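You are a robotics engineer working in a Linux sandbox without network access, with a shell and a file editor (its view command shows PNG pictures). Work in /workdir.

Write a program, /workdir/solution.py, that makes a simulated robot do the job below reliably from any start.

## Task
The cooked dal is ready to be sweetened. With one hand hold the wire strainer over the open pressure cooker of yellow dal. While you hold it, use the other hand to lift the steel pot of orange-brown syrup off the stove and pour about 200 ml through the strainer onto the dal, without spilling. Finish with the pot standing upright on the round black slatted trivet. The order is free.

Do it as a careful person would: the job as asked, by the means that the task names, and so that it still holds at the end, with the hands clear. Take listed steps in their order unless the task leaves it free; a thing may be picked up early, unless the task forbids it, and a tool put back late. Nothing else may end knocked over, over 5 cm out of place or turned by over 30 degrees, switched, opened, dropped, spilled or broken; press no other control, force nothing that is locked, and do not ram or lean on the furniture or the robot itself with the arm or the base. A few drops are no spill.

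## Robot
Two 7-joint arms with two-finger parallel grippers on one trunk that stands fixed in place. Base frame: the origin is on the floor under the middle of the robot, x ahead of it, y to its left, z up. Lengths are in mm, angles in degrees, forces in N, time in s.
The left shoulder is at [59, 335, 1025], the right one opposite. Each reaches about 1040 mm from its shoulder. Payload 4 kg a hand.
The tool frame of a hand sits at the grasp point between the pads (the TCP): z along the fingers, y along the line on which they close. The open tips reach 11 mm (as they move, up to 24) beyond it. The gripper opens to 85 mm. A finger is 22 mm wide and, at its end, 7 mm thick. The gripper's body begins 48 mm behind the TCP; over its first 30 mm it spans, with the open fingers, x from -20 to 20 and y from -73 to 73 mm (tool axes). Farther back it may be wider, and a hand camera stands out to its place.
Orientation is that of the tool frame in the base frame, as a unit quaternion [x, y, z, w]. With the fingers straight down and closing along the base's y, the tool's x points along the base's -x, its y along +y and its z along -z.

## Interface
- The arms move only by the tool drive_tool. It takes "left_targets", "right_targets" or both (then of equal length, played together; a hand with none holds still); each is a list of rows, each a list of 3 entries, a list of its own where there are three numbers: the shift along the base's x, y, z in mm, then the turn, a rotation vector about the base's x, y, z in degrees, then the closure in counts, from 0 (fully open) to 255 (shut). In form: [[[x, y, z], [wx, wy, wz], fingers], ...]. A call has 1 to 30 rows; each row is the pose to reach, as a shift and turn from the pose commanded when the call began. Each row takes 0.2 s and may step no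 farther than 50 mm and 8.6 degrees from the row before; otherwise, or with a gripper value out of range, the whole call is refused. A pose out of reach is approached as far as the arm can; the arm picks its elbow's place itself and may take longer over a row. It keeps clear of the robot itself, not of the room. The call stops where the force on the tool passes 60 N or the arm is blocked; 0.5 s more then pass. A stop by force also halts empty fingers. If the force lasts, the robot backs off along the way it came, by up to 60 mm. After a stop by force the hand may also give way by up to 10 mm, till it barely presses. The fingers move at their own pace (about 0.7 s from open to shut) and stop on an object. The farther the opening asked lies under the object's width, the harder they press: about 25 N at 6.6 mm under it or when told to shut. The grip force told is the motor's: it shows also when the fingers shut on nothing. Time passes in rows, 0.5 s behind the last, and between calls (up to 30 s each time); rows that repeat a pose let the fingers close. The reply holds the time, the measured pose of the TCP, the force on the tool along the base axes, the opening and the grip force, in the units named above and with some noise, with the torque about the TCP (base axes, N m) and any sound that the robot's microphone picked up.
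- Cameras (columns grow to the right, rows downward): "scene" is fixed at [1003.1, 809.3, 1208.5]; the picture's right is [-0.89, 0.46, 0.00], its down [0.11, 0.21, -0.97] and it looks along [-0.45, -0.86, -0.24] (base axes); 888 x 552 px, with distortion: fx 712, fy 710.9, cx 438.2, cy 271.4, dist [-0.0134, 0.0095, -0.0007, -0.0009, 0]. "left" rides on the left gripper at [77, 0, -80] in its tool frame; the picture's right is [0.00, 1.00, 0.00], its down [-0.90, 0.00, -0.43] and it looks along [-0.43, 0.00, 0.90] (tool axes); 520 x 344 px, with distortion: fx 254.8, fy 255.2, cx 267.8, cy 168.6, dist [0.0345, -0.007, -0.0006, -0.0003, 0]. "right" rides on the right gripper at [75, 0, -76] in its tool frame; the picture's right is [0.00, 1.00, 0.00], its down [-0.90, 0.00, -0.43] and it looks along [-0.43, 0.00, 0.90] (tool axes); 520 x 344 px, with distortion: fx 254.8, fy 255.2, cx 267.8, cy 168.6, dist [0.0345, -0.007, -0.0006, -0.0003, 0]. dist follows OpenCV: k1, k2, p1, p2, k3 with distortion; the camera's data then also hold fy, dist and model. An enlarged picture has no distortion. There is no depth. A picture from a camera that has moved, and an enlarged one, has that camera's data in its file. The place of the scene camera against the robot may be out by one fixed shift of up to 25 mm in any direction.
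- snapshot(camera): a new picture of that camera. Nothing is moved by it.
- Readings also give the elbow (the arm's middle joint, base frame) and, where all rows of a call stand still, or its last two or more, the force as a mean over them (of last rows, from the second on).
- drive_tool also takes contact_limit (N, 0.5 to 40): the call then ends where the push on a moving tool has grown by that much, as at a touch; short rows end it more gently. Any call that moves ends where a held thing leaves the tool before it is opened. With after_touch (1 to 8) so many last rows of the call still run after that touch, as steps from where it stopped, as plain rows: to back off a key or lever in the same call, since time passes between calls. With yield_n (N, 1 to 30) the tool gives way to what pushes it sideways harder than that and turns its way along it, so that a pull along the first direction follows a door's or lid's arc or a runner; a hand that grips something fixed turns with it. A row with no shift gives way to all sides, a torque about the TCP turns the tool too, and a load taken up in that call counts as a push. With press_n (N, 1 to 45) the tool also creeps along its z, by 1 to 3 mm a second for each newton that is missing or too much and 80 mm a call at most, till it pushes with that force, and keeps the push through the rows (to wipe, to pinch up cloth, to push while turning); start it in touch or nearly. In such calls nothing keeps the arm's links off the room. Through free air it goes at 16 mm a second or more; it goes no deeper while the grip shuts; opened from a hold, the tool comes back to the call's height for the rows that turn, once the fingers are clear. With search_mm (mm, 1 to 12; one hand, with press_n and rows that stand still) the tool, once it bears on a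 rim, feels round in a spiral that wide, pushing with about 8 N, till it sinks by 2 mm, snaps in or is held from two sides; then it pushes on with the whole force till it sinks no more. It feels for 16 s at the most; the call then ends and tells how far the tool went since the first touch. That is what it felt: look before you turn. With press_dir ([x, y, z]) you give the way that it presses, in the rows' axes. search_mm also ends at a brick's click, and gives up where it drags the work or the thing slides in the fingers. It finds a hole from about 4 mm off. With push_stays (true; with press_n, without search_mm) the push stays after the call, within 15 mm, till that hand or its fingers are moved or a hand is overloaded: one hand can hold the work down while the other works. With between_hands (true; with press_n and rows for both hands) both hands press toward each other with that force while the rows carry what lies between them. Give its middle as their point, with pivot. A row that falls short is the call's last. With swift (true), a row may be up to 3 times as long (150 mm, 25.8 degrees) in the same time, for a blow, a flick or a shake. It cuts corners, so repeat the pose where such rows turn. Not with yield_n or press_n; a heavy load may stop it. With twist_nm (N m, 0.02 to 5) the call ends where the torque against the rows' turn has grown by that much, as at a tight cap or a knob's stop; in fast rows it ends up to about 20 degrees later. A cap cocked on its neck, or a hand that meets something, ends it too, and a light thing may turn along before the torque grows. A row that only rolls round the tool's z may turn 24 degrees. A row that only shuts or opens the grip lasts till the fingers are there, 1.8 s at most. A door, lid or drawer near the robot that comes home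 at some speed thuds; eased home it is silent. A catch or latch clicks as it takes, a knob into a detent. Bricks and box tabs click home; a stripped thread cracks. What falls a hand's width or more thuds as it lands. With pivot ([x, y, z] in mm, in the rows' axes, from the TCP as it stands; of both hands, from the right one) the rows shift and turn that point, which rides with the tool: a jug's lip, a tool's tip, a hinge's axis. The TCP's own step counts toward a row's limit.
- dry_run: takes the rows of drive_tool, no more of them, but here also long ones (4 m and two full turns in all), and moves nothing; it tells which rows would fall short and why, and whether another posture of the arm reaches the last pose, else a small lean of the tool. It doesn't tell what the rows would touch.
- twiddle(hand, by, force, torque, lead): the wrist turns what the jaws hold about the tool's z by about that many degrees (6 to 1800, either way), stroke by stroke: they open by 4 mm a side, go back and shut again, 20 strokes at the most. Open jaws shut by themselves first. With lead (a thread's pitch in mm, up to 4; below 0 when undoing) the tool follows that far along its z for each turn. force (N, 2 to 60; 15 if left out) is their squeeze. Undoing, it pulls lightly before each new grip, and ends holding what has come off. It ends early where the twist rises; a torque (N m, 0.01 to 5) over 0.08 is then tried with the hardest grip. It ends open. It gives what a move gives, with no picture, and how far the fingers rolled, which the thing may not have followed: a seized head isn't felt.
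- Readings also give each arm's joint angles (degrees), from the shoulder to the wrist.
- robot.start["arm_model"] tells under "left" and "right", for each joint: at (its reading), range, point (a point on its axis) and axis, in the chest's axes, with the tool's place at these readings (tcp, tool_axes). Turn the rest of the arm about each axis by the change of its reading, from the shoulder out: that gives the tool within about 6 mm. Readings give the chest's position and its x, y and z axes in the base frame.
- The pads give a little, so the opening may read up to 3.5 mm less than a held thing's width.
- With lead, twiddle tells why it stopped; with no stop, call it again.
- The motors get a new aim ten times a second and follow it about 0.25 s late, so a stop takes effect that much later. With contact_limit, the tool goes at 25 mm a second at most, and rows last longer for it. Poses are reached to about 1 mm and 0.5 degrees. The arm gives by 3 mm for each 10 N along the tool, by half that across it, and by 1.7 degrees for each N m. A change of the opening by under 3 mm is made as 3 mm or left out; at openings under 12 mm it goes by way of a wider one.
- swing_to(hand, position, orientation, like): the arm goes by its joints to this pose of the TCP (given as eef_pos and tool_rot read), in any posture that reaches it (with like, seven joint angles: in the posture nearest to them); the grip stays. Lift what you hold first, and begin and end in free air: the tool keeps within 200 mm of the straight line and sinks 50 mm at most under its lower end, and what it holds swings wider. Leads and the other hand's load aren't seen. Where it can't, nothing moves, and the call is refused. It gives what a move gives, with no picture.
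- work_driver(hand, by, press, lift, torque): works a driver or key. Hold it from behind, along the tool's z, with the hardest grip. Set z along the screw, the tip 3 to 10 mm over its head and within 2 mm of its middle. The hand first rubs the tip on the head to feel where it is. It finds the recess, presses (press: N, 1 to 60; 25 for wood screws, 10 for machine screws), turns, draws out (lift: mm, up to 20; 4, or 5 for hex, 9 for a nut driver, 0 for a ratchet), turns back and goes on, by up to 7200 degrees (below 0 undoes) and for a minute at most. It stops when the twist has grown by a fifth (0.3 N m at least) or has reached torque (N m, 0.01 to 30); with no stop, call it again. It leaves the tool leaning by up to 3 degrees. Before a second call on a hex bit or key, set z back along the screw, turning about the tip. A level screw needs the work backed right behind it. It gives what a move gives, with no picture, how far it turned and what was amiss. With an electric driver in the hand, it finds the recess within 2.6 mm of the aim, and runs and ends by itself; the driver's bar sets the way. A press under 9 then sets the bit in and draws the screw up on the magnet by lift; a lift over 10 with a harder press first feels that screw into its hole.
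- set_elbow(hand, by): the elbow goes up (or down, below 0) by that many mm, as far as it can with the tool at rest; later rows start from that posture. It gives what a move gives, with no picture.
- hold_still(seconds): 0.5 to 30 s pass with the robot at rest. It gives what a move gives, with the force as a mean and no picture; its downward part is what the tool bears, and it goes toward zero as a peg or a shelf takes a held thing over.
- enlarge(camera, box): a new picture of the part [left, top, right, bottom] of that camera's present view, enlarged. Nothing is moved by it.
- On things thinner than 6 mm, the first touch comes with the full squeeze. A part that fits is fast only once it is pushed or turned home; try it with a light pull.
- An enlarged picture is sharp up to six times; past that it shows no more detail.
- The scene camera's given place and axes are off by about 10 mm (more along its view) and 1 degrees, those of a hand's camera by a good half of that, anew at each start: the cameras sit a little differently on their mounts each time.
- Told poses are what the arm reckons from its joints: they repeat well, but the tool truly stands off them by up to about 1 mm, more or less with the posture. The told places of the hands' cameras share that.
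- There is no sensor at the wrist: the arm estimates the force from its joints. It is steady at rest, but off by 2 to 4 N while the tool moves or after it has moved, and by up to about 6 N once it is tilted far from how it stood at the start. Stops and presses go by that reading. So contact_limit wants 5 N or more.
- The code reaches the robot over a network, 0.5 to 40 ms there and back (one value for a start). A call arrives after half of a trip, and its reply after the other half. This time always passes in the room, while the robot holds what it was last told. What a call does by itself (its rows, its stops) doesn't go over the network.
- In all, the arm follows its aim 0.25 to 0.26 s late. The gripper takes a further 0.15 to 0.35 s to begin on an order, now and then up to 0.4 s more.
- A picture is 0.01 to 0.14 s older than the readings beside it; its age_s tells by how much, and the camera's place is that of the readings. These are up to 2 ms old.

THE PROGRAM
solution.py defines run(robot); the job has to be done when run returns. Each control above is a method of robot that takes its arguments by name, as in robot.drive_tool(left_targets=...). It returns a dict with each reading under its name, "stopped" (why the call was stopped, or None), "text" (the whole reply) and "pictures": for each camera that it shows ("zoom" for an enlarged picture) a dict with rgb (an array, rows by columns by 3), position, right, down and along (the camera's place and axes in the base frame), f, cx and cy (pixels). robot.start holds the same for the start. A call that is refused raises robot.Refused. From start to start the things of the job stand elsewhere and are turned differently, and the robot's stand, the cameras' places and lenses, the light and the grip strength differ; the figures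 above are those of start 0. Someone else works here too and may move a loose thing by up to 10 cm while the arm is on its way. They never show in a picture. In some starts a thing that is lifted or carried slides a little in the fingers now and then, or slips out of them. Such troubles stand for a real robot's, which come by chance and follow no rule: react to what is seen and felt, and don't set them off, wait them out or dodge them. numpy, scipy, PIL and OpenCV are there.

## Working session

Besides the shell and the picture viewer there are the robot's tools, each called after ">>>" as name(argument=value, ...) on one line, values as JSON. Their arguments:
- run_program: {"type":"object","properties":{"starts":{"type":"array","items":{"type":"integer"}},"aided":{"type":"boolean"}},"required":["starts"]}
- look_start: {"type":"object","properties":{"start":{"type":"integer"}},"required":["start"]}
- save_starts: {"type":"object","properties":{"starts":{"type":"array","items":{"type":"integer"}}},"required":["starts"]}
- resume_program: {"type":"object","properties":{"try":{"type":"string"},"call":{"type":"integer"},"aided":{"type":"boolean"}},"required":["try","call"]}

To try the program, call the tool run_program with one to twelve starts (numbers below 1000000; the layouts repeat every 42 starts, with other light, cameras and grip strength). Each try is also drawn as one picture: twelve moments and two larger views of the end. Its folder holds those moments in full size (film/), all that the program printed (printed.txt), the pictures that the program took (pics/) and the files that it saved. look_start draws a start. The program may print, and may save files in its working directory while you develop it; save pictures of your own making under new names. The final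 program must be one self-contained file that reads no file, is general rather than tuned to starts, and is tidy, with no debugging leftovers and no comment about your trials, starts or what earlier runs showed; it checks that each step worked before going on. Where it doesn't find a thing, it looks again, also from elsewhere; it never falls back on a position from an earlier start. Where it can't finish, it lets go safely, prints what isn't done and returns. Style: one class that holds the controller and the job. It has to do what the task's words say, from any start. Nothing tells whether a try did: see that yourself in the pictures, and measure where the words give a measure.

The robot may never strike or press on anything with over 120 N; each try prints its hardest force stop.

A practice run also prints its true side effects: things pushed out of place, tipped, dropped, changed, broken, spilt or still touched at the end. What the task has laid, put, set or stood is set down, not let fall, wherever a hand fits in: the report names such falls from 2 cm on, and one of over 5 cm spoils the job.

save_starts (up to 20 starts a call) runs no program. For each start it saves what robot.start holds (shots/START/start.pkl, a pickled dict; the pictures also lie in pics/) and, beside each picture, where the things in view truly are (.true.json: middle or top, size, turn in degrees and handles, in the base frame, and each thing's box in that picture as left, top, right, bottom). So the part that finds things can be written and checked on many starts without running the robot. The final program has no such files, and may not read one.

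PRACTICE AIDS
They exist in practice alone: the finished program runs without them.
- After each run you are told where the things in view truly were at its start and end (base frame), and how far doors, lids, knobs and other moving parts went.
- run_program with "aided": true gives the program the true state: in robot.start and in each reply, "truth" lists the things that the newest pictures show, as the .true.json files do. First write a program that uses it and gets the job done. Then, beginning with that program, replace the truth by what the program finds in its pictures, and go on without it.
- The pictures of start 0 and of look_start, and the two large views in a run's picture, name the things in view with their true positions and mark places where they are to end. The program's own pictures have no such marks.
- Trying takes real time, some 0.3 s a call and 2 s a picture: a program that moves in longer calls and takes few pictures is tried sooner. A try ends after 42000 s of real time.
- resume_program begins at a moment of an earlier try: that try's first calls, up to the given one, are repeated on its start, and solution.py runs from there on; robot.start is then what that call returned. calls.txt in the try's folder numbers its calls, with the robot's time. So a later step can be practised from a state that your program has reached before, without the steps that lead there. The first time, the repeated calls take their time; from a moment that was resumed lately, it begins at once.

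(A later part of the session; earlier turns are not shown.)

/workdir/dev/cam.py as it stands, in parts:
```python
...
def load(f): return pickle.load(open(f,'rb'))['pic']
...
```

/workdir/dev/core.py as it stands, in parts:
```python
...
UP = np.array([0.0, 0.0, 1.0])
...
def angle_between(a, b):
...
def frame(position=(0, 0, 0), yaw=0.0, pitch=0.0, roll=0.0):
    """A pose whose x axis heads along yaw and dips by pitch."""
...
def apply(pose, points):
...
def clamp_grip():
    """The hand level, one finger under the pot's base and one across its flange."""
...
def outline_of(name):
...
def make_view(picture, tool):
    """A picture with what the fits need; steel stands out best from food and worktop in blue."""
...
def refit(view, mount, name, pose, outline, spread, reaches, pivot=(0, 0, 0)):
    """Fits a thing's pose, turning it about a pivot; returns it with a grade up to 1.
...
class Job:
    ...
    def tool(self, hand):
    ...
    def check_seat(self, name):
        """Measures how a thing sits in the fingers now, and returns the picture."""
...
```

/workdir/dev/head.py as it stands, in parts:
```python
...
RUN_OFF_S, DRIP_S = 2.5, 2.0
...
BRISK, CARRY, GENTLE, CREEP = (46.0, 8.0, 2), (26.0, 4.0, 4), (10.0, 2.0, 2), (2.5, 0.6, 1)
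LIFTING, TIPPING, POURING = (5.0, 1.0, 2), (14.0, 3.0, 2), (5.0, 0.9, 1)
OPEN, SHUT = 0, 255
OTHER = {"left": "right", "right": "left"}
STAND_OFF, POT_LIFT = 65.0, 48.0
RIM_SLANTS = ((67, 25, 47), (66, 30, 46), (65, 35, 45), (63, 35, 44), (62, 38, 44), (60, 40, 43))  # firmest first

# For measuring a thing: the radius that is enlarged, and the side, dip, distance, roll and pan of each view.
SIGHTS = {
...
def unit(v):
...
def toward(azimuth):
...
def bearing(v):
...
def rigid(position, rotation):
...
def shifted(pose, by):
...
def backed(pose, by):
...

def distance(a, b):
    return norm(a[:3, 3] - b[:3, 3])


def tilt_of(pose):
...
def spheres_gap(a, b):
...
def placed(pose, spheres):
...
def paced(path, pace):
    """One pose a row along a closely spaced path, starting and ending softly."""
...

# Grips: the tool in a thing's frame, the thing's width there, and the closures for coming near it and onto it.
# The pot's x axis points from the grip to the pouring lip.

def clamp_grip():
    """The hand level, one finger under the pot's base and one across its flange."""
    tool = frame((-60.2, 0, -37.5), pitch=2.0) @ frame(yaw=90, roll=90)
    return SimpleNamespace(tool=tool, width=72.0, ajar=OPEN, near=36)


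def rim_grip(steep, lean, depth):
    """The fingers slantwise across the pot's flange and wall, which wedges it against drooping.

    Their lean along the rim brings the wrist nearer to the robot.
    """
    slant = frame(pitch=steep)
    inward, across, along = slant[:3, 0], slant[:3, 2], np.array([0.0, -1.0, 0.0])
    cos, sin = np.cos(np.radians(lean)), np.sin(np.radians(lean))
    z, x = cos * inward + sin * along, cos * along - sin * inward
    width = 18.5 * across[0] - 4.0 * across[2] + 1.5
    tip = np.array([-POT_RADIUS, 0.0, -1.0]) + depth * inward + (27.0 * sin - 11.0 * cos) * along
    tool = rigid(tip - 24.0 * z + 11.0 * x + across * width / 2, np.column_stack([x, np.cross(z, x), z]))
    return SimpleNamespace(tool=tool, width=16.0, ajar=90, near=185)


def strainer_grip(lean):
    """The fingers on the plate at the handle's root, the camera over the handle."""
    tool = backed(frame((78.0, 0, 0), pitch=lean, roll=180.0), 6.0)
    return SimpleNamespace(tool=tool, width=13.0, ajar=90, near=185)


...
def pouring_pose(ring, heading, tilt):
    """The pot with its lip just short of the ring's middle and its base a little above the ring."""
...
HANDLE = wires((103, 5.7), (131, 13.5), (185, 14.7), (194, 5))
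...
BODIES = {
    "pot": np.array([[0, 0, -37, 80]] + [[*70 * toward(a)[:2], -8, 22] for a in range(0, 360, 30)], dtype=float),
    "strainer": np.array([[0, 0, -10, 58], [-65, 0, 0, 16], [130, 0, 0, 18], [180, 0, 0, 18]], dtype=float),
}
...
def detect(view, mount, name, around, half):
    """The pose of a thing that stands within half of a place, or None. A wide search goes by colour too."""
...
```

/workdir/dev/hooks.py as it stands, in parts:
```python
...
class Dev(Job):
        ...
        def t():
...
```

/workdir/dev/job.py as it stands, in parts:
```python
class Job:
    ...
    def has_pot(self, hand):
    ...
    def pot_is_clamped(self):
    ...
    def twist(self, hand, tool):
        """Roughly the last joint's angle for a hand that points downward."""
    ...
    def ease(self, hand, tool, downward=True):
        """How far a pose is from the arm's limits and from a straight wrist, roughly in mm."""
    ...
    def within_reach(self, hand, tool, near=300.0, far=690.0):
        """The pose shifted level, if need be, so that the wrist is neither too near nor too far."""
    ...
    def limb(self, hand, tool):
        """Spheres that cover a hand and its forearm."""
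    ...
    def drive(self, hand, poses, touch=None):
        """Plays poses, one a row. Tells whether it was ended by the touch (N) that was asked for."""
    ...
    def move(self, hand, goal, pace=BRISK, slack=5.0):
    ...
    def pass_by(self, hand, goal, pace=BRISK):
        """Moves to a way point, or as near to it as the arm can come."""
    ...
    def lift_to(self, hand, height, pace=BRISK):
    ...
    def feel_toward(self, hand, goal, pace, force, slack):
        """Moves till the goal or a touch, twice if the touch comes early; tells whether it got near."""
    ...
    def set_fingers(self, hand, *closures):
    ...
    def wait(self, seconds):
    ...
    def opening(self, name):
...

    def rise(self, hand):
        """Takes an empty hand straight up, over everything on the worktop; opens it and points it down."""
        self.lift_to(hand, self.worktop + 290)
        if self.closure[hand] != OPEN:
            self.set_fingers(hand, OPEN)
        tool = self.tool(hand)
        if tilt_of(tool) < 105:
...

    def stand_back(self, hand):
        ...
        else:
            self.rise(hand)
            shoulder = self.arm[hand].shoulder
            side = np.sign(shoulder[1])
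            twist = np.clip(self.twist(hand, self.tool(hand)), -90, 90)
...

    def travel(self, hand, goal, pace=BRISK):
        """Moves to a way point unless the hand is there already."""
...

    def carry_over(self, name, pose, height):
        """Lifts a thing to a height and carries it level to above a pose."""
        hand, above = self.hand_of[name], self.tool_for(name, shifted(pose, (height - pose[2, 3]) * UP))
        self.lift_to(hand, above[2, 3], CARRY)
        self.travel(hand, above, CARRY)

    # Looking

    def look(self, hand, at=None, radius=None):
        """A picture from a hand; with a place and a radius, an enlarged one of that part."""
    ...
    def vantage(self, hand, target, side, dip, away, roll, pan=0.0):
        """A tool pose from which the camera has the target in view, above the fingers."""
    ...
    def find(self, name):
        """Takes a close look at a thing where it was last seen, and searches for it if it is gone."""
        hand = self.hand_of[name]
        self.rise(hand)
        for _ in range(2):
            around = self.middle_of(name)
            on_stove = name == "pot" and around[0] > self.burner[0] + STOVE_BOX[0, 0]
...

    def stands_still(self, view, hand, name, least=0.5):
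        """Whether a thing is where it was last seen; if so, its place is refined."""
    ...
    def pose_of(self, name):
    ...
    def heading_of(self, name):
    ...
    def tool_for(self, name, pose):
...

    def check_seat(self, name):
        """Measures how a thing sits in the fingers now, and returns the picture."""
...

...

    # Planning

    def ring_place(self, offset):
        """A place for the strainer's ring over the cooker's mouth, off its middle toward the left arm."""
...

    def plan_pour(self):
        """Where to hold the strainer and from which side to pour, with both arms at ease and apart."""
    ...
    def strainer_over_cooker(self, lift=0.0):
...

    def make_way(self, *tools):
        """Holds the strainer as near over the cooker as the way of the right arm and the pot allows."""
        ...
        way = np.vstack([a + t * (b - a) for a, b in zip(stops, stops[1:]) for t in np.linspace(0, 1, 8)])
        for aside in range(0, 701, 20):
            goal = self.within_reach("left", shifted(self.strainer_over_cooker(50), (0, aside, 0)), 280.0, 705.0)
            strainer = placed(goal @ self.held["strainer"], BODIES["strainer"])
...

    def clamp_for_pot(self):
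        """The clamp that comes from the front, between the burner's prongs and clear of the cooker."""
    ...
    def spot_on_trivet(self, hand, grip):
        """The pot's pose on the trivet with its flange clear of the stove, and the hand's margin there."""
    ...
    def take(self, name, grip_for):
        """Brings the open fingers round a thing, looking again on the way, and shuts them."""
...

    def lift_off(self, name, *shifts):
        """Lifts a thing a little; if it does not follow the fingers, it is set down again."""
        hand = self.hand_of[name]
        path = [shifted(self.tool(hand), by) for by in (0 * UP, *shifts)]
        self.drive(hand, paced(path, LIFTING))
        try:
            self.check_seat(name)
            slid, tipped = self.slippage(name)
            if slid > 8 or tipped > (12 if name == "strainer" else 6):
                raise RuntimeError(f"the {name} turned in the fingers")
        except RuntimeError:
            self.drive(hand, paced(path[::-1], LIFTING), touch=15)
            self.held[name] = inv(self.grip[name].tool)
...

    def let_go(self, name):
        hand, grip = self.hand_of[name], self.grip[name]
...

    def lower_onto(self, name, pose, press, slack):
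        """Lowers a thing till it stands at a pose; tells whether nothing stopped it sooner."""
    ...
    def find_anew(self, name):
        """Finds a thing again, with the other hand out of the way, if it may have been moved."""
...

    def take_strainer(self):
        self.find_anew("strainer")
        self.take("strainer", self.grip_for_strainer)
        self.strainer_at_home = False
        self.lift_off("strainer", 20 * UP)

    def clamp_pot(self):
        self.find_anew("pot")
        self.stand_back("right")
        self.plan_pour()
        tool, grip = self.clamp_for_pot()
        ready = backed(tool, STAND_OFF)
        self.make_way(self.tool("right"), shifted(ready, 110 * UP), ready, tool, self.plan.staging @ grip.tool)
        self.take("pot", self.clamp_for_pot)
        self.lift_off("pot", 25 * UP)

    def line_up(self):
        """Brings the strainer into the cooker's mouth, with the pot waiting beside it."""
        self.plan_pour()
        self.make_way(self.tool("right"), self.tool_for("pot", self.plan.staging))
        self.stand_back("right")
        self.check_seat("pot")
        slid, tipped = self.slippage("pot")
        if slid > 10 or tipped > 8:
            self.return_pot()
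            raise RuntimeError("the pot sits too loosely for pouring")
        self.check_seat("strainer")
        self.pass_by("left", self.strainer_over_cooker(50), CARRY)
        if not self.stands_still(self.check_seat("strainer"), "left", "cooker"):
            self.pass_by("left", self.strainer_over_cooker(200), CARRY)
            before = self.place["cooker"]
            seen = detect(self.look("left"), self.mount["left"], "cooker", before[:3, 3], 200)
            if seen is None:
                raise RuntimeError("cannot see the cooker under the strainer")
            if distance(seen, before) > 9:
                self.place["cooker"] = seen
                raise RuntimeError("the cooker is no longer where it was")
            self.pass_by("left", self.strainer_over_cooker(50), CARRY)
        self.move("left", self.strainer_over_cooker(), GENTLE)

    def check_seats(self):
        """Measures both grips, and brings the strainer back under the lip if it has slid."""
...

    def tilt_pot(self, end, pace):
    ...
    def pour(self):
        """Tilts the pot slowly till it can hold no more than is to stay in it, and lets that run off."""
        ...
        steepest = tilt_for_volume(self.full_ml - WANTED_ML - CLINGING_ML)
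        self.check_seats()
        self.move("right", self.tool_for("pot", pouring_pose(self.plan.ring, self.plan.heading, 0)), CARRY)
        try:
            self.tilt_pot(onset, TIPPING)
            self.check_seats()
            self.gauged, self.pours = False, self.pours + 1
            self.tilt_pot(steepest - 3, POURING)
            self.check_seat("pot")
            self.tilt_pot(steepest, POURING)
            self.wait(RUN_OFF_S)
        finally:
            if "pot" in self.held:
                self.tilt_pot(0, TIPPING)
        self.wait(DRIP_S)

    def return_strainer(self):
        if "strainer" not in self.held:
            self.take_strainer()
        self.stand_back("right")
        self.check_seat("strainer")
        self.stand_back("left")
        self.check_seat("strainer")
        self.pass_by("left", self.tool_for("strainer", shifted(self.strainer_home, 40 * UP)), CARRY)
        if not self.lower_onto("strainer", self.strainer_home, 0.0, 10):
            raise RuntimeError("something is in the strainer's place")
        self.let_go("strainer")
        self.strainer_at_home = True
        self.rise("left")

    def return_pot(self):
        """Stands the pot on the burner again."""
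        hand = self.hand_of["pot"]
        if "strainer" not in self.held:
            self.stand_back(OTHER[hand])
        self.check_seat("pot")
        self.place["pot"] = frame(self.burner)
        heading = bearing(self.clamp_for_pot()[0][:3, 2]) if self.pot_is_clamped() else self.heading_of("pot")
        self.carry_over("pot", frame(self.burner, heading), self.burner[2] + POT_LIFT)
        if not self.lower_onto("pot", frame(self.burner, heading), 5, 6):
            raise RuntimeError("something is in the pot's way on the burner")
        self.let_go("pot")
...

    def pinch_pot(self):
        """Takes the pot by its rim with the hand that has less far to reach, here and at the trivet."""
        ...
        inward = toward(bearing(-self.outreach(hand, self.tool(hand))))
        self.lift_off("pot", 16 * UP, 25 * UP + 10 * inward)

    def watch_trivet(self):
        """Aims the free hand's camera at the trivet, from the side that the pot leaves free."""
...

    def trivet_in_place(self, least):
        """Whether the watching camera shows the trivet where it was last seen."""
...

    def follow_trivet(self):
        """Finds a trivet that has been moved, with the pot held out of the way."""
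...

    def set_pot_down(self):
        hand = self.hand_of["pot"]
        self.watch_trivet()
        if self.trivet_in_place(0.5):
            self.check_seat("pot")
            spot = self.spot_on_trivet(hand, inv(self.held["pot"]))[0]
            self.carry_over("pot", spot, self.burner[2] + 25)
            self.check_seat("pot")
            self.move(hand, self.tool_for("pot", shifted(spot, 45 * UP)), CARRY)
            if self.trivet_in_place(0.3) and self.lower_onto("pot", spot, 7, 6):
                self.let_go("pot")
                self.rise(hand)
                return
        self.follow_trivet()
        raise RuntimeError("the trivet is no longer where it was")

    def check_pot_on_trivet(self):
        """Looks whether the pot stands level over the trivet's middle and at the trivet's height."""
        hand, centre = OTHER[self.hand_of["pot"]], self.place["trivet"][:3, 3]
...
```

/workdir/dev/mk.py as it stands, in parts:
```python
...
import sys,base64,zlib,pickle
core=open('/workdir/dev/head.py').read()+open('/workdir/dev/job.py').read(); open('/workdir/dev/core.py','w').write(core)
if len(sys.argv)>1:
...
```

View /workdir/dev/o.png

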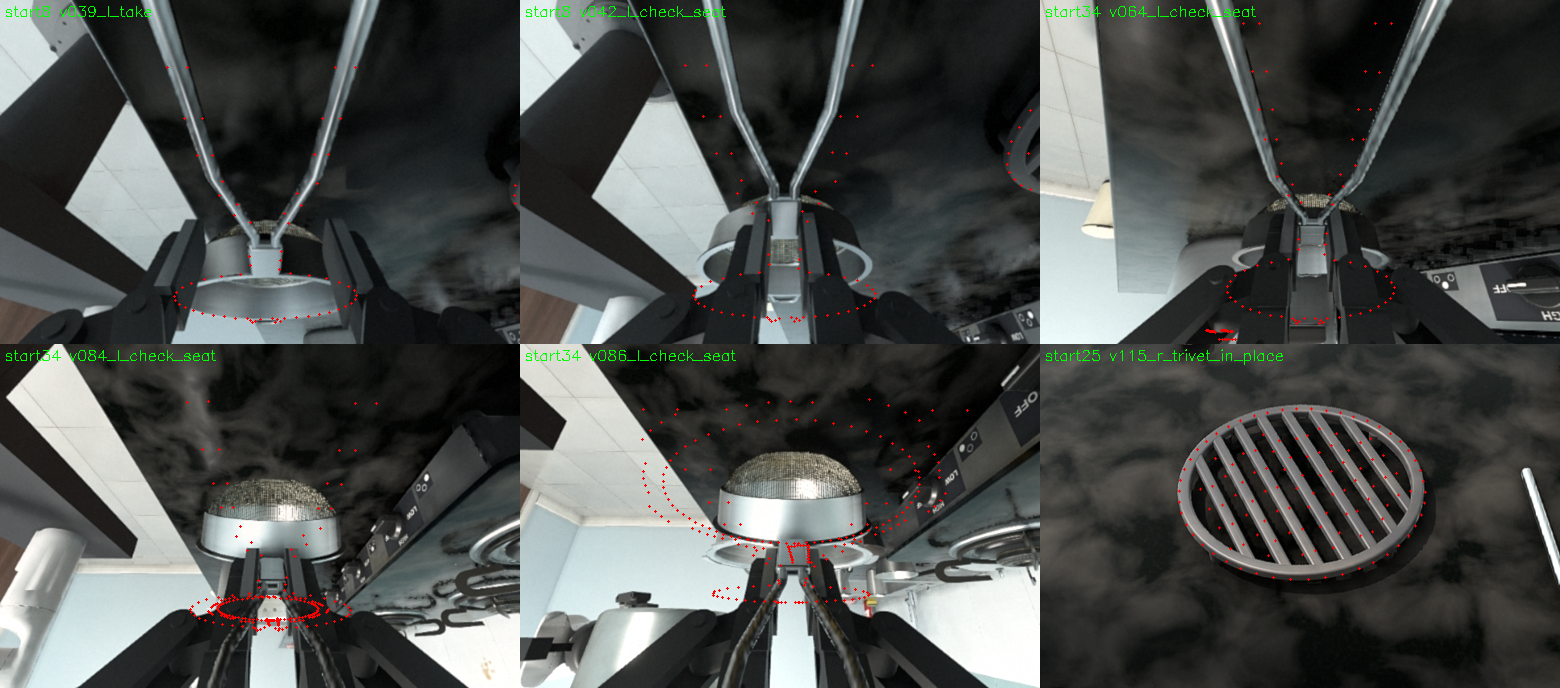

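```bash
cd /workdir && cat > dev/s4.py <<'E'
exec(open('/workdir/dev/vt.py').read())
import glob,sys
for f in sorted(glob.glob(f'/workdir/runs/{sys.argv[1]}/v*check_seat.pkl')):
    e=pickle.load(open(f,'rb')); name=[n for n in e['held'] if e['hand_of'][n]==e['hand']][0]
    if name!='pot' or e['width']<60: continue
    view=make_view(e['pic'],e['tool']); pivot=clamp_grip().tool[:3,3]; G=[]
    for dip in (0,4,-4,8,-8):
        guess=e['tool']@e['held'][name]@frame(pivot,pitch=dip)@inv(frame(pivot))
        p,g=refit(view,e['mount'],name,guess,outline_of(name),(6,6,6,5,5,0),(7,3,2),pivot); G.append(g)
    T=[t for t in e['truth'] if t['name']=='steel pot'][0]
    if G[0]<0.82 and T['tilt']<4: print(f.split('/')[3][9:],f.split('/')[4][:4],np.round(G,2).tolist(),end=' | ')
E
python3 dev/s4.py '020_*'; python3 dev/show.py '020_start0/v054*' '020_start0/v062*' '020_start0/v089*' '020_start3/v083*' '020_start12/v133*' '020_start3/v062*'
```

```text
0 v054 [0.74, 0.81, 0.68, 0.79, 0.74] | 0 v062 [0.78, 0.66, 0.44, 0.63, 0.48] | 0 v067 [0.78, 0.87, 0.53, 0.83, 0.55] | 0 v089 [0.59, 0.68, 0.46, 0.81, 0.48] | 0 v092 [0.61, 0.59, 0.59, 0.63, 0.55] | 12 v078 [0.77, 0.64, 0.8, 0.98, 0.73] | 12 v104 [0.77, 0.77, 0.77, 0.94, 0.62] | 20 v076 [0.69, 0.69, 0.75, 0.69, 0.73] | 20 v081 [0.77, 0.79, 0.79, 0.85, 0.75] | 20 v086 [0.75, 0.88, 0.71, 0.96, 0.58] | 20 v089 [0.75, 0.83, 0.67, 0.9, 0.67] | 20 v107 [0.77, 0.77, 0.75, 0.83, 0.75] | 25 v058 [0.51, 0.61, 0.7, 0.71, 0.65] | 25 v063 [0.69, 0.8, 0.62, 0.81, 0.77] | 25 v066 [0.76, 0.81, 0.74, 0.79, 0.73] | 25 v085 [0.61, 0.83, 0.67, 0.87, 0.75] | 3 v057 [0.77, 0.73, 0.92, 0.83, 0.85] | 3 v062 [0.79, 0.88, 0.81, 0.88, 0.75] | 3 v065 [0.75, 0.88, 0.71, 0.77, 0.69] | 3 v083 [0.75, 0.69, 0.81, 0.71, 0.81] | 33 v053 [0.72, 0.85, 0.66, 0.24, 0.68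] | 33 v089 [0.68, 0.81, 0.68, 0.92, 0.72] | 34 v075 [0.72, 0.77, 0.77, 0.93, 0.81] | 77 v053 [0.78, 0.82, 0.83, 0.5, 0.73] | 77 v061 [0.55, 0.84, 0.37, 0.84, 0.36] | 77 v066 [0.82, 0.82, 0.8, 0.78, 0.4] | 77 v069 [0.82, 0.82, 0.76, 0.64, 0.24] | 77 v087 [0.8, 0.78, 0.8, 0.76, 0.36] | 77 v089 [0.71, 0.67, 0.73, 0.77, 0.71] | 8 v079 [0.55, 0.64, 0.42, -0.02, 0.55] | 8 v114 [0.51, 0.6, 0.49, 0.32, 0.43] | 
```

View /workdir/dev/o.png

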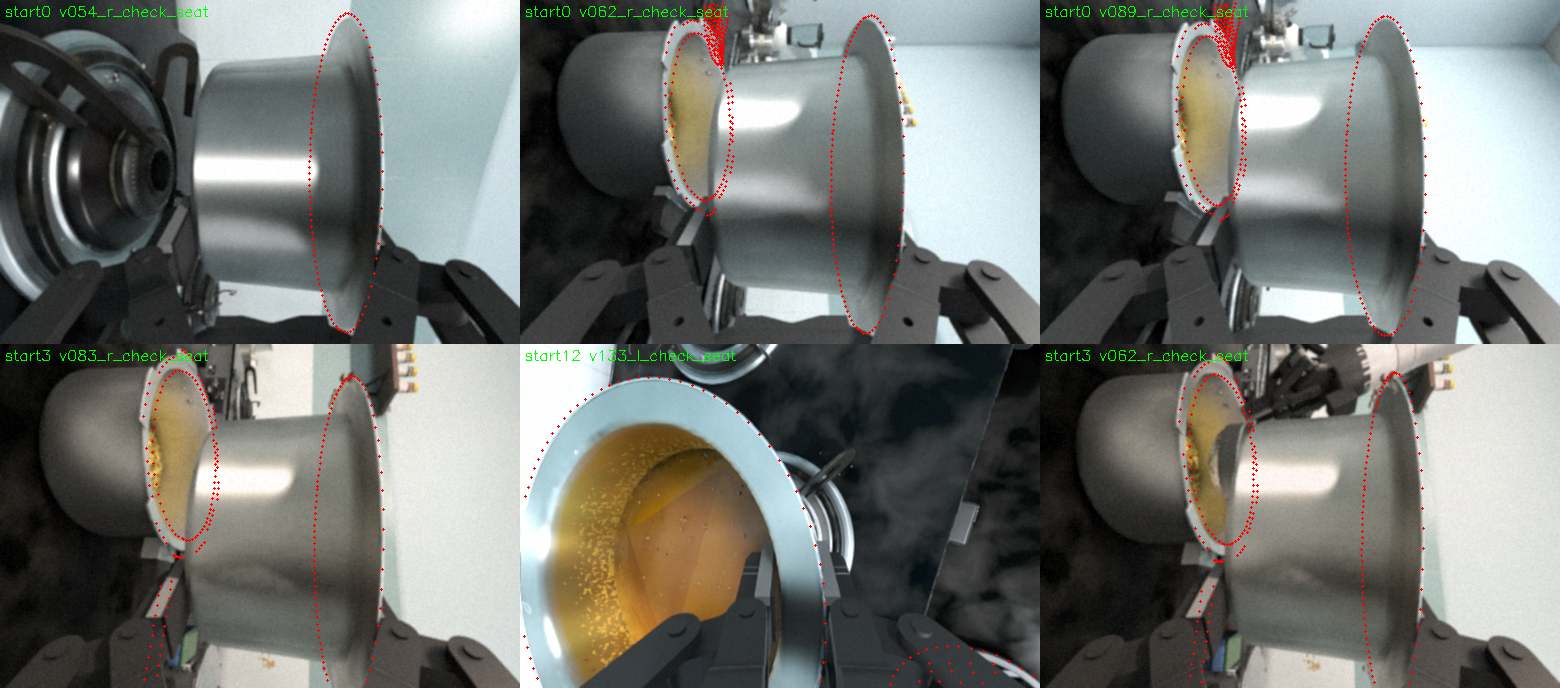

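```bash
cd /workdir && cat > dev/s5.py <<'E'
exec(open('/workdir/dev/vt.py').read())
import glob,sys
last=None
for f in sorted(glob.glob(f'/workdir/runs/{sys.argv[1]}/v*_r_check_seat.pkl')):
    e=pickle.load(open(f,'rb'))
    if e['width']<60: continue
    T=[t for t in e['truth'] if t['name']=='steel pot'][0]
    nom=e['tool']@inv(clamp_grip().tool); c=apply(nom,(0,0,-37)); err=(np.array(T['centre'])-c)@nom[:3,:3]
    pitch=angle_between(nom[:3,0],UP)-90; roll=angle_between(nom[:3,1],UP)-90
    s=f.split('/')[3][9:]
    if s!=last: print('\n',s,end=': '); last=s; k=0
    k+=1
    if k<12: print(f"w{e['width']:.1f} nom{pitch:.1f},{roll:.1f} true{T['tilt']}/{(T['foot_top_z'][1]-T['foot_top_z'][0]-74)/2.7:.1f} d{err[0]:.0f},{err[1]:.0f},{err[2]:.0f}",end=' | ')
E
python3 dev/s5.py '020_*'
```

```text
 0: w72.3 nom0.2,0.0 true0/0.7 d2,-1,1 | w72.8 nom0.4,0.5 true1/1.9 d-0,-2,-1 | w72.8 nom0.5,0.4 true1/1.9 d0,-3,-1 | w72.8 nom-2.2,0.6 true2/2.2 d0,-2,-1 | w72.8 nom-1.4,0.5 true1/1.5 d-0,-2,0 | w73.3 nom0.1,2.1 true2/3.3 d0,-3,-1 | w72.8 nom3.0,2.5 true5/7.4 d0,-4,-0 | w72.8 nom5.3,2.9 true7/11.1 d-0,-3,-1 | w72.8 nom7.3,3.4 true9/13.7 d-0,-3,-0 | w72.8 nom9.1,3.8 true11/16.7 d0,-3,-1 | w72.8 nom10.9,4.0 true12/18.5 d0,-4,-0 | 
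 12: w72.5 nom0.4,0.1 true1/1.1 d1,-1,1 | w72.5 nom2.0,-0.3 true2/1.9 d2,-1,2 | w72.5 nom1.6,-0.9 true1/1.9 d2,-1,1 | w72.5 nom0.3,0.5 true1/1.1 d1,-1,1 | w72.5 nom0.0,0.0 true1/0.7 d2,-0,1 | w72.5 nom0.3,-0.0 true0/0.4 d1,-0,1 | 
 20: w72.0 nom0.4,0.1 true1/0.7 d2,-0,1 | w70.8 nom1.9,-0.3 true1/1.9 d3,-2,4 | w70.8 nom1.9,-0.6 true1/1.9 d4,-3,5 | w70.8 nom2.5,0.4 true1/1.5 d3,-2,5 | w70.8 nom2.6,1.0 true1/2.2 d4,-2,4 | w71.2 nom3.0,0.1 true1/1.5 d2,-3,4 | 
 25: w72.3 nom0.3,-0.1 true1/1.1 d3,-1,2 | w72.0 nom1.8,0.2 true1/1.5 d3,-2,1 | w72.0 nom1.3,-0.7 true1/1.1 d4,-2,1 | w72.0 nom1.6,-0.4 true1/1.1 d4,-2,2 | w72.0 nom1.1,-0.4 true0/0.4 d4,-1,1 | w72.0 nom1.2,-0.0 true0/1.1 d4,-1,3 | 
 3: w71.8 nom0.3,0.3 true1/1.1 d2,-2,1 | w71.1 nom1.6,-1.1 true2/3.0 d3,-2,4 | w71.1 nom1.6,-1.1 true2/3.0 d3,-2,4 | w71.1 nom3.4,-0.5 true0/0.4 d2,-2,5 | w71.1 nom2.4,0.6 true1/1.9 d3,-2,4 | w71.1 nom4.2,-0.9 true1/1.9 d3,-2,4 | 
 33: w72.0 nom0.3,0.1 true1/1.1 d2,-1,2 | w72.0 nom0.5,1.0 true1/1.9 d3,-2,2 | w72.0 nom0.3,0.5 true1/1.5 d2,-2,2 | w72.0 nom0.3,0.5 true1/1.5 d3,-2,1 | w72.0 nom0.5,0.7 true1/1.5 d3,-2,1 | w72.0 nom1.2,-0.2 true0/0.4 d2,-2,2 | 
 34: w71.8 nom0.3,-0.4 true0/0.4 d3,-1,1 | w73.0 nom-1.0,0.8 true1/1.5 d1,-3,-1 | w73.0 nom-1.1,0.8 true1/1.1 d0,-2,-1 | w73.0 nom-0.8,-0.6 true1/1.1 d-0,-2,-1 | w73.0 nom-0.4,-0.7 true1/1.5 d0,-3,-0 | w73.0 nom-0.4,-0.7 true1/1.5 d0,-3,-1 | w73.0 nom-0.6,-0.5 true1/1.1 d0,-3,-1 | w73.0 nom-0.8,-0.9 true1/1.5 d1,-2,-1 | w73.0 nom-0.7,-0.5 true1/1.5 d0,-2,-0 | 
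 39: w72.0 nom0.6,-0.0 true0/0.7 d3,0,1 | w71.1 nom1.8,0.8 true1/1.1 d3,-0,3 | w71.1 nom1.4,0.0 true1/1.1 d3,-1,3 | w71.1 nom2.3,0.6 true1/1.1 d3,-1,3 | w71.1 nom2.7,-0.1 true0/0.7 d3,-0,3 | w72.8 nom3.0,-0.6 true4/4.1 d-0,1,-0 | w73.1 nom0.3,-0.2 true1/1.9 d-0,-1,-1 | w73.1 nom2.8,-0.0 true4/5.2 d-0,-1,-1 | w73.1 nom5.3,0.2 true6/8.5 d-0,-1,-1 | w73.1 nom7.7,0.5 true9/11.5 d-1,-1,-1 | w73.1 nom9.6,0.8 true11/14.4 d-1,-0,-2 | 
 77: w72.5 nom0.1,0.3 true1/1.1 d2,-2,2 | w72.9 nom1.5,-0.7 true2/3.0 d1,1,0 | w72.9 nom1.5,-0.7 true2/3.0 d1,1,-0 | w72.9 nom-0.9,0.3 true0/0.7 d1,1,-0 | w72.9 nom-1.0,0.3 true1/1.1 d-1,1,-0 | w72.9 nom-0.8,0.3 true0/0.7 d-0,-3,1 | 
 8: w72.0 nom0.5,-0.2 true0/0.7 d3,-2,2 | w72.9 nom0.4,0.1 true1/1.9 d-0,-1,-1 | w72.9 nom0.4,-0.4 true1/1.9 d-0,-1,-1 | w72.9 nom-1.6,0.7 true1/1.9 d0,-2,0 | w72.9 nom-1.5,0.1 true1/1.5 d0,-2,-0 | w72.9 nom-1.2,0.2 true1/1.1 d0,-4,0 | 
```

```bash
cd /workdir && grep -a -h "still.*cook" runs/020_*/log.txt | cut -c1-90; python3 dev/show.py '020_start0/v065*' '020_start25/v061*' '020_start34/v126*' '020_start34/v133*' '020_start34/v130*' '020_start3/v058*'
```

```text
[65 t128 r709] still True 0.70 | cook err [1.1 3.  0.8] yaw -0 tilt 0.0/0
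[81 t156 r831] still True 0.64 | cook err [0.  0.1 0.2] yaw 0 tilt 0.0/0
[84 t160 r774] still True 0.60 | cook err [0.1 1.7 0.6] yaw 1 tilt 0.0/0
[61 t120 r778] still True 0.61 | cook err [0.8 1.5 1.2] yaw -0 tilt 0.0/0
[60 t120 r802] still True 0.62 | cook err [1.9 1.2 1.2] yaw 2 tilt 0.0/0
[62 t129 r722] still True 0.54 | cook err [0.8 1.8 0.6] yaw -1 tilt 0.0/0
[86 t164 r953] still False 0.25 | cook err [  0.8 157.2 -17. ] yaw -1 tilt 0.0/4
[93 t172 r1218] still False 0.31 | cook err [  0.  149.4  -0. ] yaw -3 tilt 0.0/0
[124 t223 r1417] still False 0.26 | cook err [  0.  149.4  -0. ] yaw -3 tilt 0.0/0
[133 t235 r1473] still True 0.54 | cook err [-1.7  1.   0.5] yaw -4 tilt 0.0/0
[61 t124 r754] still True 0.58 | cook err [-0.2  2.9  1.2] yaw -2 tilt 0.0/0
[64 t122 r748] still True 0.69 | cook err [ 0.4  1.  -0.7] yaw 1 tilt 0.0/0
[89 t162 r883] still True 0.74 | cook err [-1.4  0.4  0.2] yaw 0 tilt 0.0/0
```

View /workdir/dev/o.png

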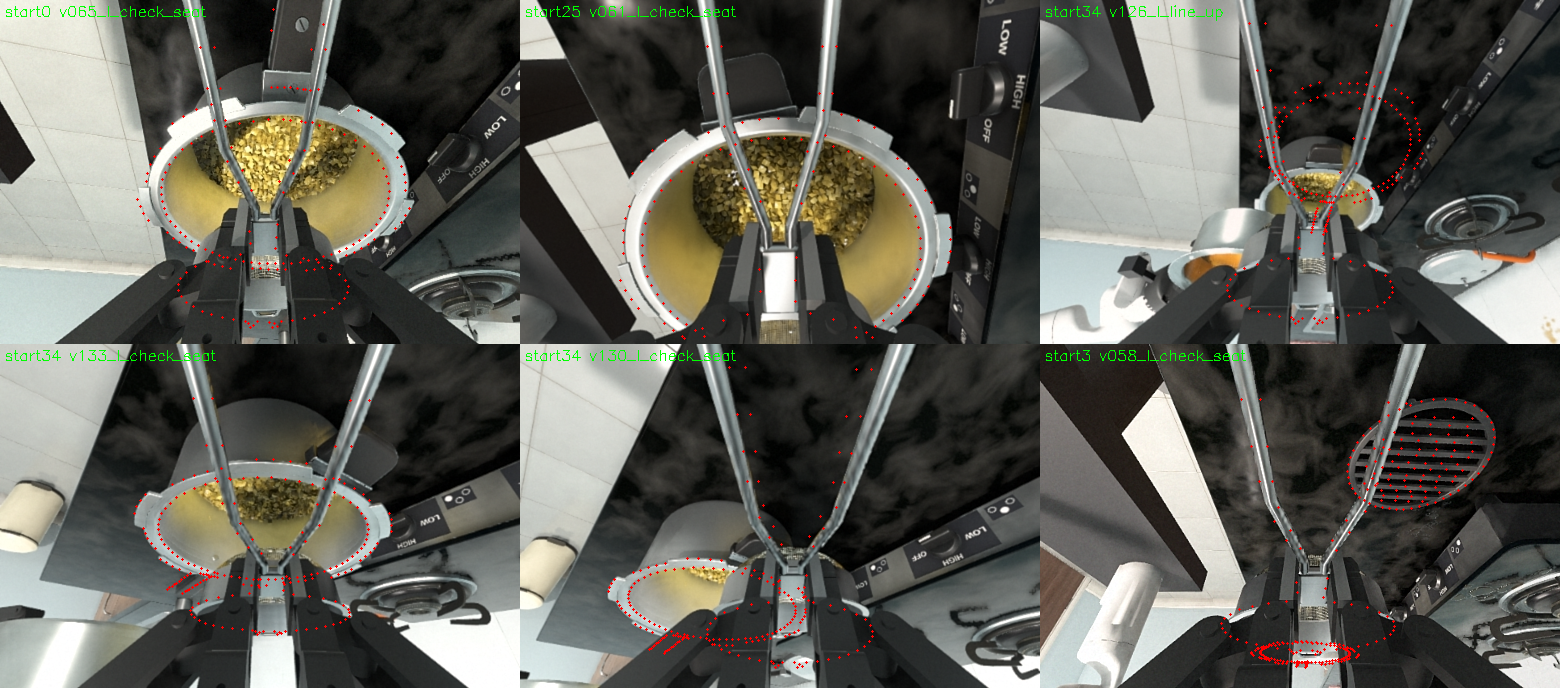

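```bash
cd /workdir && cp dev/job.py dev/job_v3.py && cp dev/head.py dev/head_v3.py && python3 - <<'E'
p='dev/head.py'; s=open(p).read()
def rep(a,b,n=1):
    global s
    assert s.count(a)>=1,a
    if n==1: assert s.count(a)==1,(a,s.count(a))
    s=s.replace(a,b)
rep('STAND_OFF, POT_LIFT = 65.0, 48.0\n','''STAND_OFF, POT_LIFT = 65.0, 48.0
STRAINER_LIFT = 120.0  # enough for it to clear the cooker if it should swing down in the fingers
CLAMP_DROOP = 1.7  # degrees by which the clamped pot hangs down for each mm that it prises the fingers apart
''')
rep('''# Grips: the tool in a thing's frame, the thing's width there, and the closures for coming near it and onto it.
# The pot's x axis points from the grip to the pouring lip.''','''# Grips: the tool in a thing's frame, the thing's width there, the closures for coming near it and onto it,
# and the angle by which it may tip in the fingers. The pot's x axis points from the grip to the pouring lip.''')
rep('width=72.0, ajar=OPEN, near=36)','width=72.3, ajar=OPEN, near=36, play=8.0)')
rep('width=16.0, ajar=90, near=185)','width=16.0, ajar=90, near=185, play=8.0)')
rep('width=13.0, ajar=90, near=185)','width=13.0, ajar=90, near=185, play=20.0)')
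rep('''def distance(a, b):''','''def dipped(pose, pivot, angle):
    return pose @ frame(pivot, pitch=angle) @ inv(frame(pivot))


def distance(a, b):''')
open(p,'w').write(s)

p='dev/job.py'; s=open(p).read()
def between(a,b,new):
    global s
    i=s.index(a); k=s.index(b,i); s=s[:i]+new+s[k:]
between('    def rise(self, hand):','    def travel(','''    def parking(self, hand, twist):
        shoulder = self.arm[hand].shoulder
        side = 15 * np.sign(shoulder[1])
        return frame(shoulder * (1, 1, 0) + 400 * toward(side) + (self.worktop + 330) * UP, side + twist, roll=180)

    def swing_to(self, hand, goal, posture):
        self.readings = self.robot.swing_to(hand=hand, position=goal[:3, 3].tolist(), like=posture,
                                            orientation=Rotation.from_matrix(goal[:3, :3]).as_quat().tolist())
        if self.readings["stopped"]:
            raise RuntimeError(f"the {hand} arm was {self.readings['stopped']}")

    def cock_wrist(self):
        """Levels the parked right hand by bending its wrist back, the one way in which it can pour.

        The elbow is set inward, which eases the shoulder's load when the pot stands far away.
        """
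        place = self.arm["right"].shoulder * (1, 1, 0) + (720, 0, self.worktop + 340)
        self.swing_to("right", rigid(place, clamp_grip().tool[:3, :3]), COCKED_POSTURE)

    def rise(self, hand):
        """Takes an empty hand straight up, over everything on the worktop; opens it and points it down."""
        self.lift_to(hand, self.worktop + 290)
        if self.closure[hand] != OPEN:
            self.set_fingers(hand, OPEN)
        if self.readings[f"{hand}_joint angles"][5] < 0:
            parking = self.parking(hand, 0)
            self.pass_by(hand, self.within_reach(hand, rigid(parking[:3, 3] + (270, 0, 0), self.tool(hand)[:3, :3])))
            self.swing_to(hand, parking, PARKED_POSTURE)

    def stand_back(self, hand):
        """Takes a hand, with what it holds, out of the other's way."""
        if self.has_pot(hand):
            aside = self.plan.staging if self.pot_is_clamped() else frame(self.burner, self.heading_of("pot"))
            self.carry_over("pot", aside, self.burner[2] + POT_LIFT)
        elif hand == "left" and "strainer" in self.held:
            self.carry_over("strainer", self.strainer_home, self.ring_place(0)[2] + STRAINER_LIFT)
        else:
            self.rise(hand)
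            self.travel(hand, self.parking(hand, np.clip(self.twist(hand, self.tool(hand)), -90, 90)))

''')
between('    def carry_over(','    # Looking','''    def carry_over(self, name, pose, height):
        """Levels a thing, lifts it to a height and carries it to above a pose."""
        hand, here = self.hand_of[name], self.pose_of(name)
        if height > here[2, 3] + 8:
            self.pass_by(hand, self.tool_for(name, frame((*here[:2, 3], height), self.heading_of(name))), CARRY)
        self.travel(hand, self.tool_for(name, shifted(pose, (height - pose[2, 3]) * UP)), CARRY)

''')
between('    def check_seat(','    # Planning','''    def sits_well(self, name):
        """Measures how a thing sits in the fingers now; tells whether that is much as it was taken."""
        hand, grip = self.hand_of[name], self.grip[name]
        view, pivot = self.look(hand), grip.tool[:3, 3]
        guesses = [dipped(self.pose_of(name), pivot, dip) for dip in (0, 4, -4, 8, -8, 12, -12, 16, -16, 21, -21)]
        outline, spread, least = outline_of(name), (6, 6, 6, 5, 5, 0), 0.45
        if name == "strainer":
            outline, spread, least = HANDLE, (1.5, 0.7, 1, 1.5, 10, 1), 0.6
        elif self.pot_is_clamped():
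            guesses = [dipped(view.tool @ inv(grip.tool), pivot, CLAMP_DROOP * (self.opening(name) - grip.width))]
            spread, least = (6, 6, 2, 1, 0.2, 0), 0.2
        best = None
        for guess in guesses:
            pose, grade = refit(view, self.mount[hand], name, guess, outline, spread, (7, 3, 2), pivot)
            if grade > least:
                least, best = grade + 0.05, pose
            if grade > 0.82:
                break
        if best is None:
            return False
        self.held[name] = inv(view.tool) @ best
        return distance(inv(self.held[name]), grip.tool) < 10 and self.tipping(name) < grip.play

    def tipping(self, name):
        """The angle by which a thing has tipped in the fingers since it was taken."""
        return angle_between(self.grip[name].tool[2, :3], self.held[name][:3, 2])

    def check_seat(self, name):
        if not self.sits_well(name):
            raise RuntimeError(f"the {name} has turned in the fingers")

''')
rep('shifted(self.strainer_over_cooker(50), (0, aside, 0))','shifted(self.strainer_over_cooker(STRAINER_LIFT), (0, aside, 0))')
rep('''        self.rise(hand)
        self.closure[hand] = grip.ajar
''','''        self.lift_to(hand, self.worktop + 290)
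        self.closure[hand] = grip.ajar
''')
between('    def lift_off(','    def let_go(','''    def lift_off(self, name, *shifts):
        """Lifts a thing a little; if it does not follow the fingers, it is set down again."""
        hand = self.hand_of[name]
        path = [shifted(self.tool(hand), by) for by in (0 * UP, *shifts)]
        self.drive(hand, paced(path, LIFTING))
        if not self.sits_well(name) or self.tipping(name) > 6:
            self.drive(hand, paced(path[::-1], LIFTING), touch=15)
            self.held[name] = inv(self.grip[name].tool)
            self.let_go(name)
            raise RuntimeError(f"the {name} did not follow the fingers")

''')
rep('''        hand = self.hand_of[name]
        self.check_seat(name)
        self.move(hand, self.tool_for(name, shifted(pose, 12 * UP)), GENTLE)
''','''        hand = self.hand_of[name]
        self.move(hand, self.tool_for(name, shifted(pose, 12 * UP)), GENTLE)
''')
between('    def take_strainer(','    def check_seats(','''    def take_strainer(self):
        self.find_anew("strainer")
        self.take("strainer", self.grip_for_strainer)
        self.strainer_at_home = False
        self.lift_off("strainer", 25 * UP)

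    def rest_strainer(self):
        """Sets down a strainer that hangs in the fingers, drawing it along so that it comes level."""
        self.held["strainer"] = inv(self.grip["strainer"].tool)
        self.stand_back("left")
        home = self.tool_for("strainer", self.strainer_home)
        self.pass_by("left", shifted(home, 90 * UP - 60 * self.strainer_home[:3, 0]), CARRY)
        self.feel_toward("left", home, GENTLE, 12, 5)
        self.let_go("strainer")

    def require_strainer(self):
        if not self.sits_well("strainer"):
            self.rest_strainer()
            raise RuntimeError("the strainer has turned in the fingers")

    def clamp_pot(self):
        self.find_anew("pot")
        self.stand_back("right")
        self.cock_wrist()
        self.plan_pour()
        tool, grip = self.clamp_for_pot()
        ready = backed(tool, STAND_OFF)
        self.make_way(self.tool("right"), shifted(ready, 110 * UP), ready, tool, self.plan.staging @ grip.tool)
        self.require_strainer()
        self.take("pot", self.clamp_for_pot)
        self.lift_off("pot", 25 * UP)

    def check_cooker(self):
        """Looks past the strainer whether the cooker is where it was last seen."""
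        view, before = self.look("left"), self.place["cooker"]
        if not self.stands_still(view, "left", "cooker", 0.42):
            seen = detect(view, self.mount["left"], "cooker", before[:3, 3], 200)
            if seen is None:
                raise RuntimeError("cannot see the cooker under the strainer")
            if distance(seen, before) > 9:
                self.place["cooker"] = seen
                raise RuntimeError("the cooker is no longer where it was")

    def line_up(self):
        """Brings the strainer into the cooker's mouth, with the pot waiting beside it."""
        self.plan_pour()
        self.make_way(self.tool("right"), self.tool_for("pot", self.plan.staging))
        self.stand_back("right")
        if not self.sits_well("pot"):
            self.return_pot()
            raise RuntimeError("the pot sits too loosely for pouring")
        self.require_strainer()
        self.pass_by("left", self.strainer_over_cooker(STRAINER_LIFT), CARRY)
        self.require_strainer()
        self.check_cooker()
        self.move("left", self.strainer_over_cooker(), CARRY)

''')
between('        self.check_seats()\n        self.move("right"','    def pinch_pot(','''        self.check_seats()
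        self.move("right", self.tool_for("pot", pouring_pose(self.plan.ring, self.plan.heading, 0)), CARRY)
        try:
            self.tilt_pot(onset, TIPPING)
            self.check_seats()
            self.gauged, self.pours = False, self.pours + 1
            self.tilt_pot(steepest - 3, POURING)
            self.check_seat("pot")
            self.tilt_pot(steepest, POURING)
            self.wait(RUN_OFF_S)
        finally:
            if "pot" in self.held:
                self.tilt_pot(0, TIPPING)
                self.wait(DRIP_S)
                self.stand_back("right")

    def return_strainer(self):
        """Lays the strainer where it was first seen, and looks whether it lies there."""
        self.stand_back("right")
        if "strainer" not in self.held:
            self.take_strainer()
        self.sits_well("strainer")
        self.stand_back("left")
        self.require_strainer()
        self.pass_by("left", self.tool_for("strainer", shifted(self.strainer_home, 40 * UP)), CARRY)
        self.require_strainer()
        if not self.lower_onto("strainer", self.strainer_home, 0.0, 10):
            raise RuntimeError("something is in the strainer's place")
        self.let_go("strainer")
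        self.find("strainer")
        if distance(self.place["strainer"], self.strainer_home) > 30 or tilt_of(self.place["strainer"]) > 8:
            raise RuntimeError("the strainer does not lie as it did")
        self.strainer_at_home = True

    def return_pot(self):
        """Stands the pot on the burner again."""
        hand = self.hand_of["pot"]
        if "strainer" not in self.held:
            self.stand_back(OTHER[hand])
        self.sits_well("pot")
        self.place["pot"] = frame(self.burner + 12 * unit((self.arm[hand].shoulder - self.burner) * (1, 1, 0)))
        heading = bearing(self.clamp_for_pot()[0][:3, 2]) if self.pot_is_clamped() else self.heading_of("pot")
        spot = frame(self.place["pot"][:3, 3], heading)
        self.carry_over("pot", spot, self.burner[2] + POT_LIFT)
        self.sits_well("pot")
        if not self.lower_onto("pot", spot, 5, 6):
            raise RuntimeError("something is in the pot's way on the burner")
        self.let_go("pot")
        self.place["pot"] = spot
        self.rise(hand)

''')
rep('self.lift_off("pot", 16 * UP, 25 * UP + 10 * inward)','self.lift_off("pot", 14 * UP, 26 * UP + 15 * inward)')
between('    def watch_trivet(','    def trivet_in_place(','''    def watch_trivet(self, spot):
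        """Aims the free hand's camera at the trivet, from a side that the pot and its arm leave free."""
        carrier, centre = self.hand_of["pot"], self.place["trivet"][:3, 3]
        hand, down = OTHER[carrier], self.tool_for("pot", spot)
        way = self.way_of(carrier, self.held["pot"], self.tool(carrier), shifted(down, 170 * UP), down)
        sense = np.sign(self.arm[carrier].shoulder[1])

        def merit(tool):
            eye = (tool @ self.mount[hand])[:3, 3]
            sight = np.array([[*(centre + t * (eye - centre)), 30] for t in np.linspace(0.2, 1, 9)])
            return min(spheres_gap(self.limb(hand, tool), way) - 50, spheres_gap(sight, self.limb(carrier, down)),
                       self.ease(hand, tool) + 40, 40)

        outward = bearing(centre - self.arm[hand].shoulder)
        tools = [self.vantage(hand, centre, sense * side - outward, dip, away, 0)
                 for (dip, away), side in product(((44, 480), (35, 600), (28, 700)), (70, 85, 55, 100))]
        self.rise(hand)
        self.pass_by(hand, max(tools, key=merit))

''')
between('    def set_pot_down(','    def check_pot_on_trivet(','''    def set_pot_down(self):
        hand = self.hand_of["pot"]
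        spot = self.spot_on_trivet(hand, inv(self.held["pot"]))[0]
        self.watch_trivet(spot)
        if self.trivet_in_place(0.5):
            self.sits_well("pot")
            self.carry_over("pot", spot, self.burner[2] + 25)
            self.sits_well("pot")
            self.move(hand, self.tool_for("pot", shifted(spot, 45 * UP)), CARRY)
            self.sits_well("pot")
            if self.trivet_in_place(0.3) and self.lower_onto("pot", spot, 7, 6):
                self.let_go("pot")
                self.rise(hand)
                return
        self.follow_trivet()
        raise RuntimeError("the trivet is no longer where it was")

''')
between('    def make_way(','        for aside in range(0, 701','''    def way_of(self, hand, seat, *tools):
        """Spheres that cover an arm and the pot in its hand on the way through some poses."""
        stops = [np.vstack([self.limb(hand, tool), placed(tool @ seat, BODIES["pot"])]) for tool in tools]
        return np.vstack([a + t * (b - a) for a, b in zip(stops, stops[1:]) for t in np.linspace(0, 1, 8)])

    def make_way(self, *tools):
        """Holds the strainer as near over the cooker as the way of the right arm and the pot allows."""
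        way = self.way_of("right", inv(clamp_grip().tool), *tools)
''')
open(p,'w').write(s)
p='dev/head.py'; s=open(p).read()
rep('''OTHER = {"left": "right", "right": "left"}
''','''OTHER = {"left": "right", "right": "left"}
PARKED_POSTURE, COCKED_POSTURE = [-15, 12, 0, 77, 0, 90, 0], [25, 35, 35, 110, -20, -50, 90]
''')
open(p,'w').write(s)
E
python3 dev/mk.py && python3 dev/mock.py 0 v | sed -E 's/ +/ /g; s/\. / /g; s/\.\]/]/g' | grep -v " l " | sed -n 12,70p
```

```text
 r sweeten>clamp_pot>take>move 8 [795 37 984] [ 53 60 26 87 -43 -47 95]
 r sweeten>clamp_pot>take>move 4 [814 39 983] [ 51 62 26 82 -43 -45 96]
 r sweeten>clamp_pot>take>feel_toward 6 [859 44 981] [ 48 65 27 72 -45 -39 99]
 r keep_trying>sweeten>clamp_pot>take 4 [859 44 981] [ 48 65 27 72 -45 -39 99]
 r keep_trying>sweeten>clamp_pot>lift_off 6 [ 859 44 1006] [ 48 63 27 73 -45 -37 101]
 r stand_back>carry_over>pass_by>move 4 [ 859 44 1029] [ 48 61 28 73 -46 -35 103]
 r carry_over>travel>pass_by>move 27 [ 475 -437 1029] [ -38 49 27 105 106 -117 70]
 r keep_trying>sweeten>pour>move 6 [ 512 -374 1015] [ -30 48 24 111 100 -111 71]
 r keep_trying>sweeten>pour>tilt_pot 10 [ 511 -375 1048] [-17 29 35 106 111 -94 48]
 r keep_trying>sweeten>pour>tilt_pot 13 [ 516 -367 1066] [ -8 22 38 101 119 -87 35]
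 r keep_trying>sweeten>pour>tilt_pot 4 [ 517 -364 1070] [ -6 21 39 100 121 -86 31]
 r keep_trying>sweeten>pour>tilt_pot 15 [ 512 -374 1015] [ -30 48 24 111 100 -111 71]
 r stand_back>carry_over>pass_by>move 4 [ 512 -374 1029] [ -30 47 25 111 100 -111 69]
 r carry_over>travel>pass_by>move 6 [ 475 -437 1029] [ -38 49 27 105 106 -117 70]
 r carry_over>travel>pass_by>move 27 [ 848 39 1029] [ 42 58 13 75 -43 -43 111]
 r clear_hands>return_pot>lower_onto>move 5 [848 39 993] [ 41 61 12 75 -41 -46 108]
 r clear_hands>return_pot>lower_onto>feel_toward 7 [848 39 976] [ 41 63 12 75 -41 -47 107]
 r sweeten>clear_hands>return_pot>let_go 4 [848 39 976] [ 41 63 12 75 -41 -47 107]
 r return_pot>let_go>pass_by>move 8 [784 32 979] [ 45 58 11 89 -40 -55 103]
 r rise>lift_to>pass_by>move 4 [ 784 32 1090] [ 46 46 13 88 -45 -45 113]
 r return_pot>rise>pass_by>move 12 [ 719 -438 1130] [-11 28 15 117 35 -61 64]
 swing [-16 12 0 77 -0 91 1]
 r gauge>calibrate>pass_by>move 13 [ 670 17 1153] [ 47 32 4 64 42 58 -122]
 r gauge>calibrate>pass_by>move 8 [ 771 -29 1154] [-15 41 -55 75 27 17 -50]
 elbow [ 15 31 2 76 -66 28 19]
 r gauge>calibrate>pass_by>move 9 [ 782 -20 1150] [ 30 36 19 56 -25 44 27]
 r gauge>calibrate>pass_by>move 10 [ 779 -39 1150] [ 16 34 -1 60 -21 39 94]
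 r stand_back>travel>pass_by>move 13 [ 449 -438 1130] [ 0 12 21 78 -4 91 89]
 r set_pot_down>watch_trivet>pass_by>move 10 [ 586 -106 1046] [ -3 28 2 103 -77 61 123]
 r rise>lift_to>pass_by>move 2 [ 586 -106 1090] [ -2 24 3 99 -73 64 115]
```

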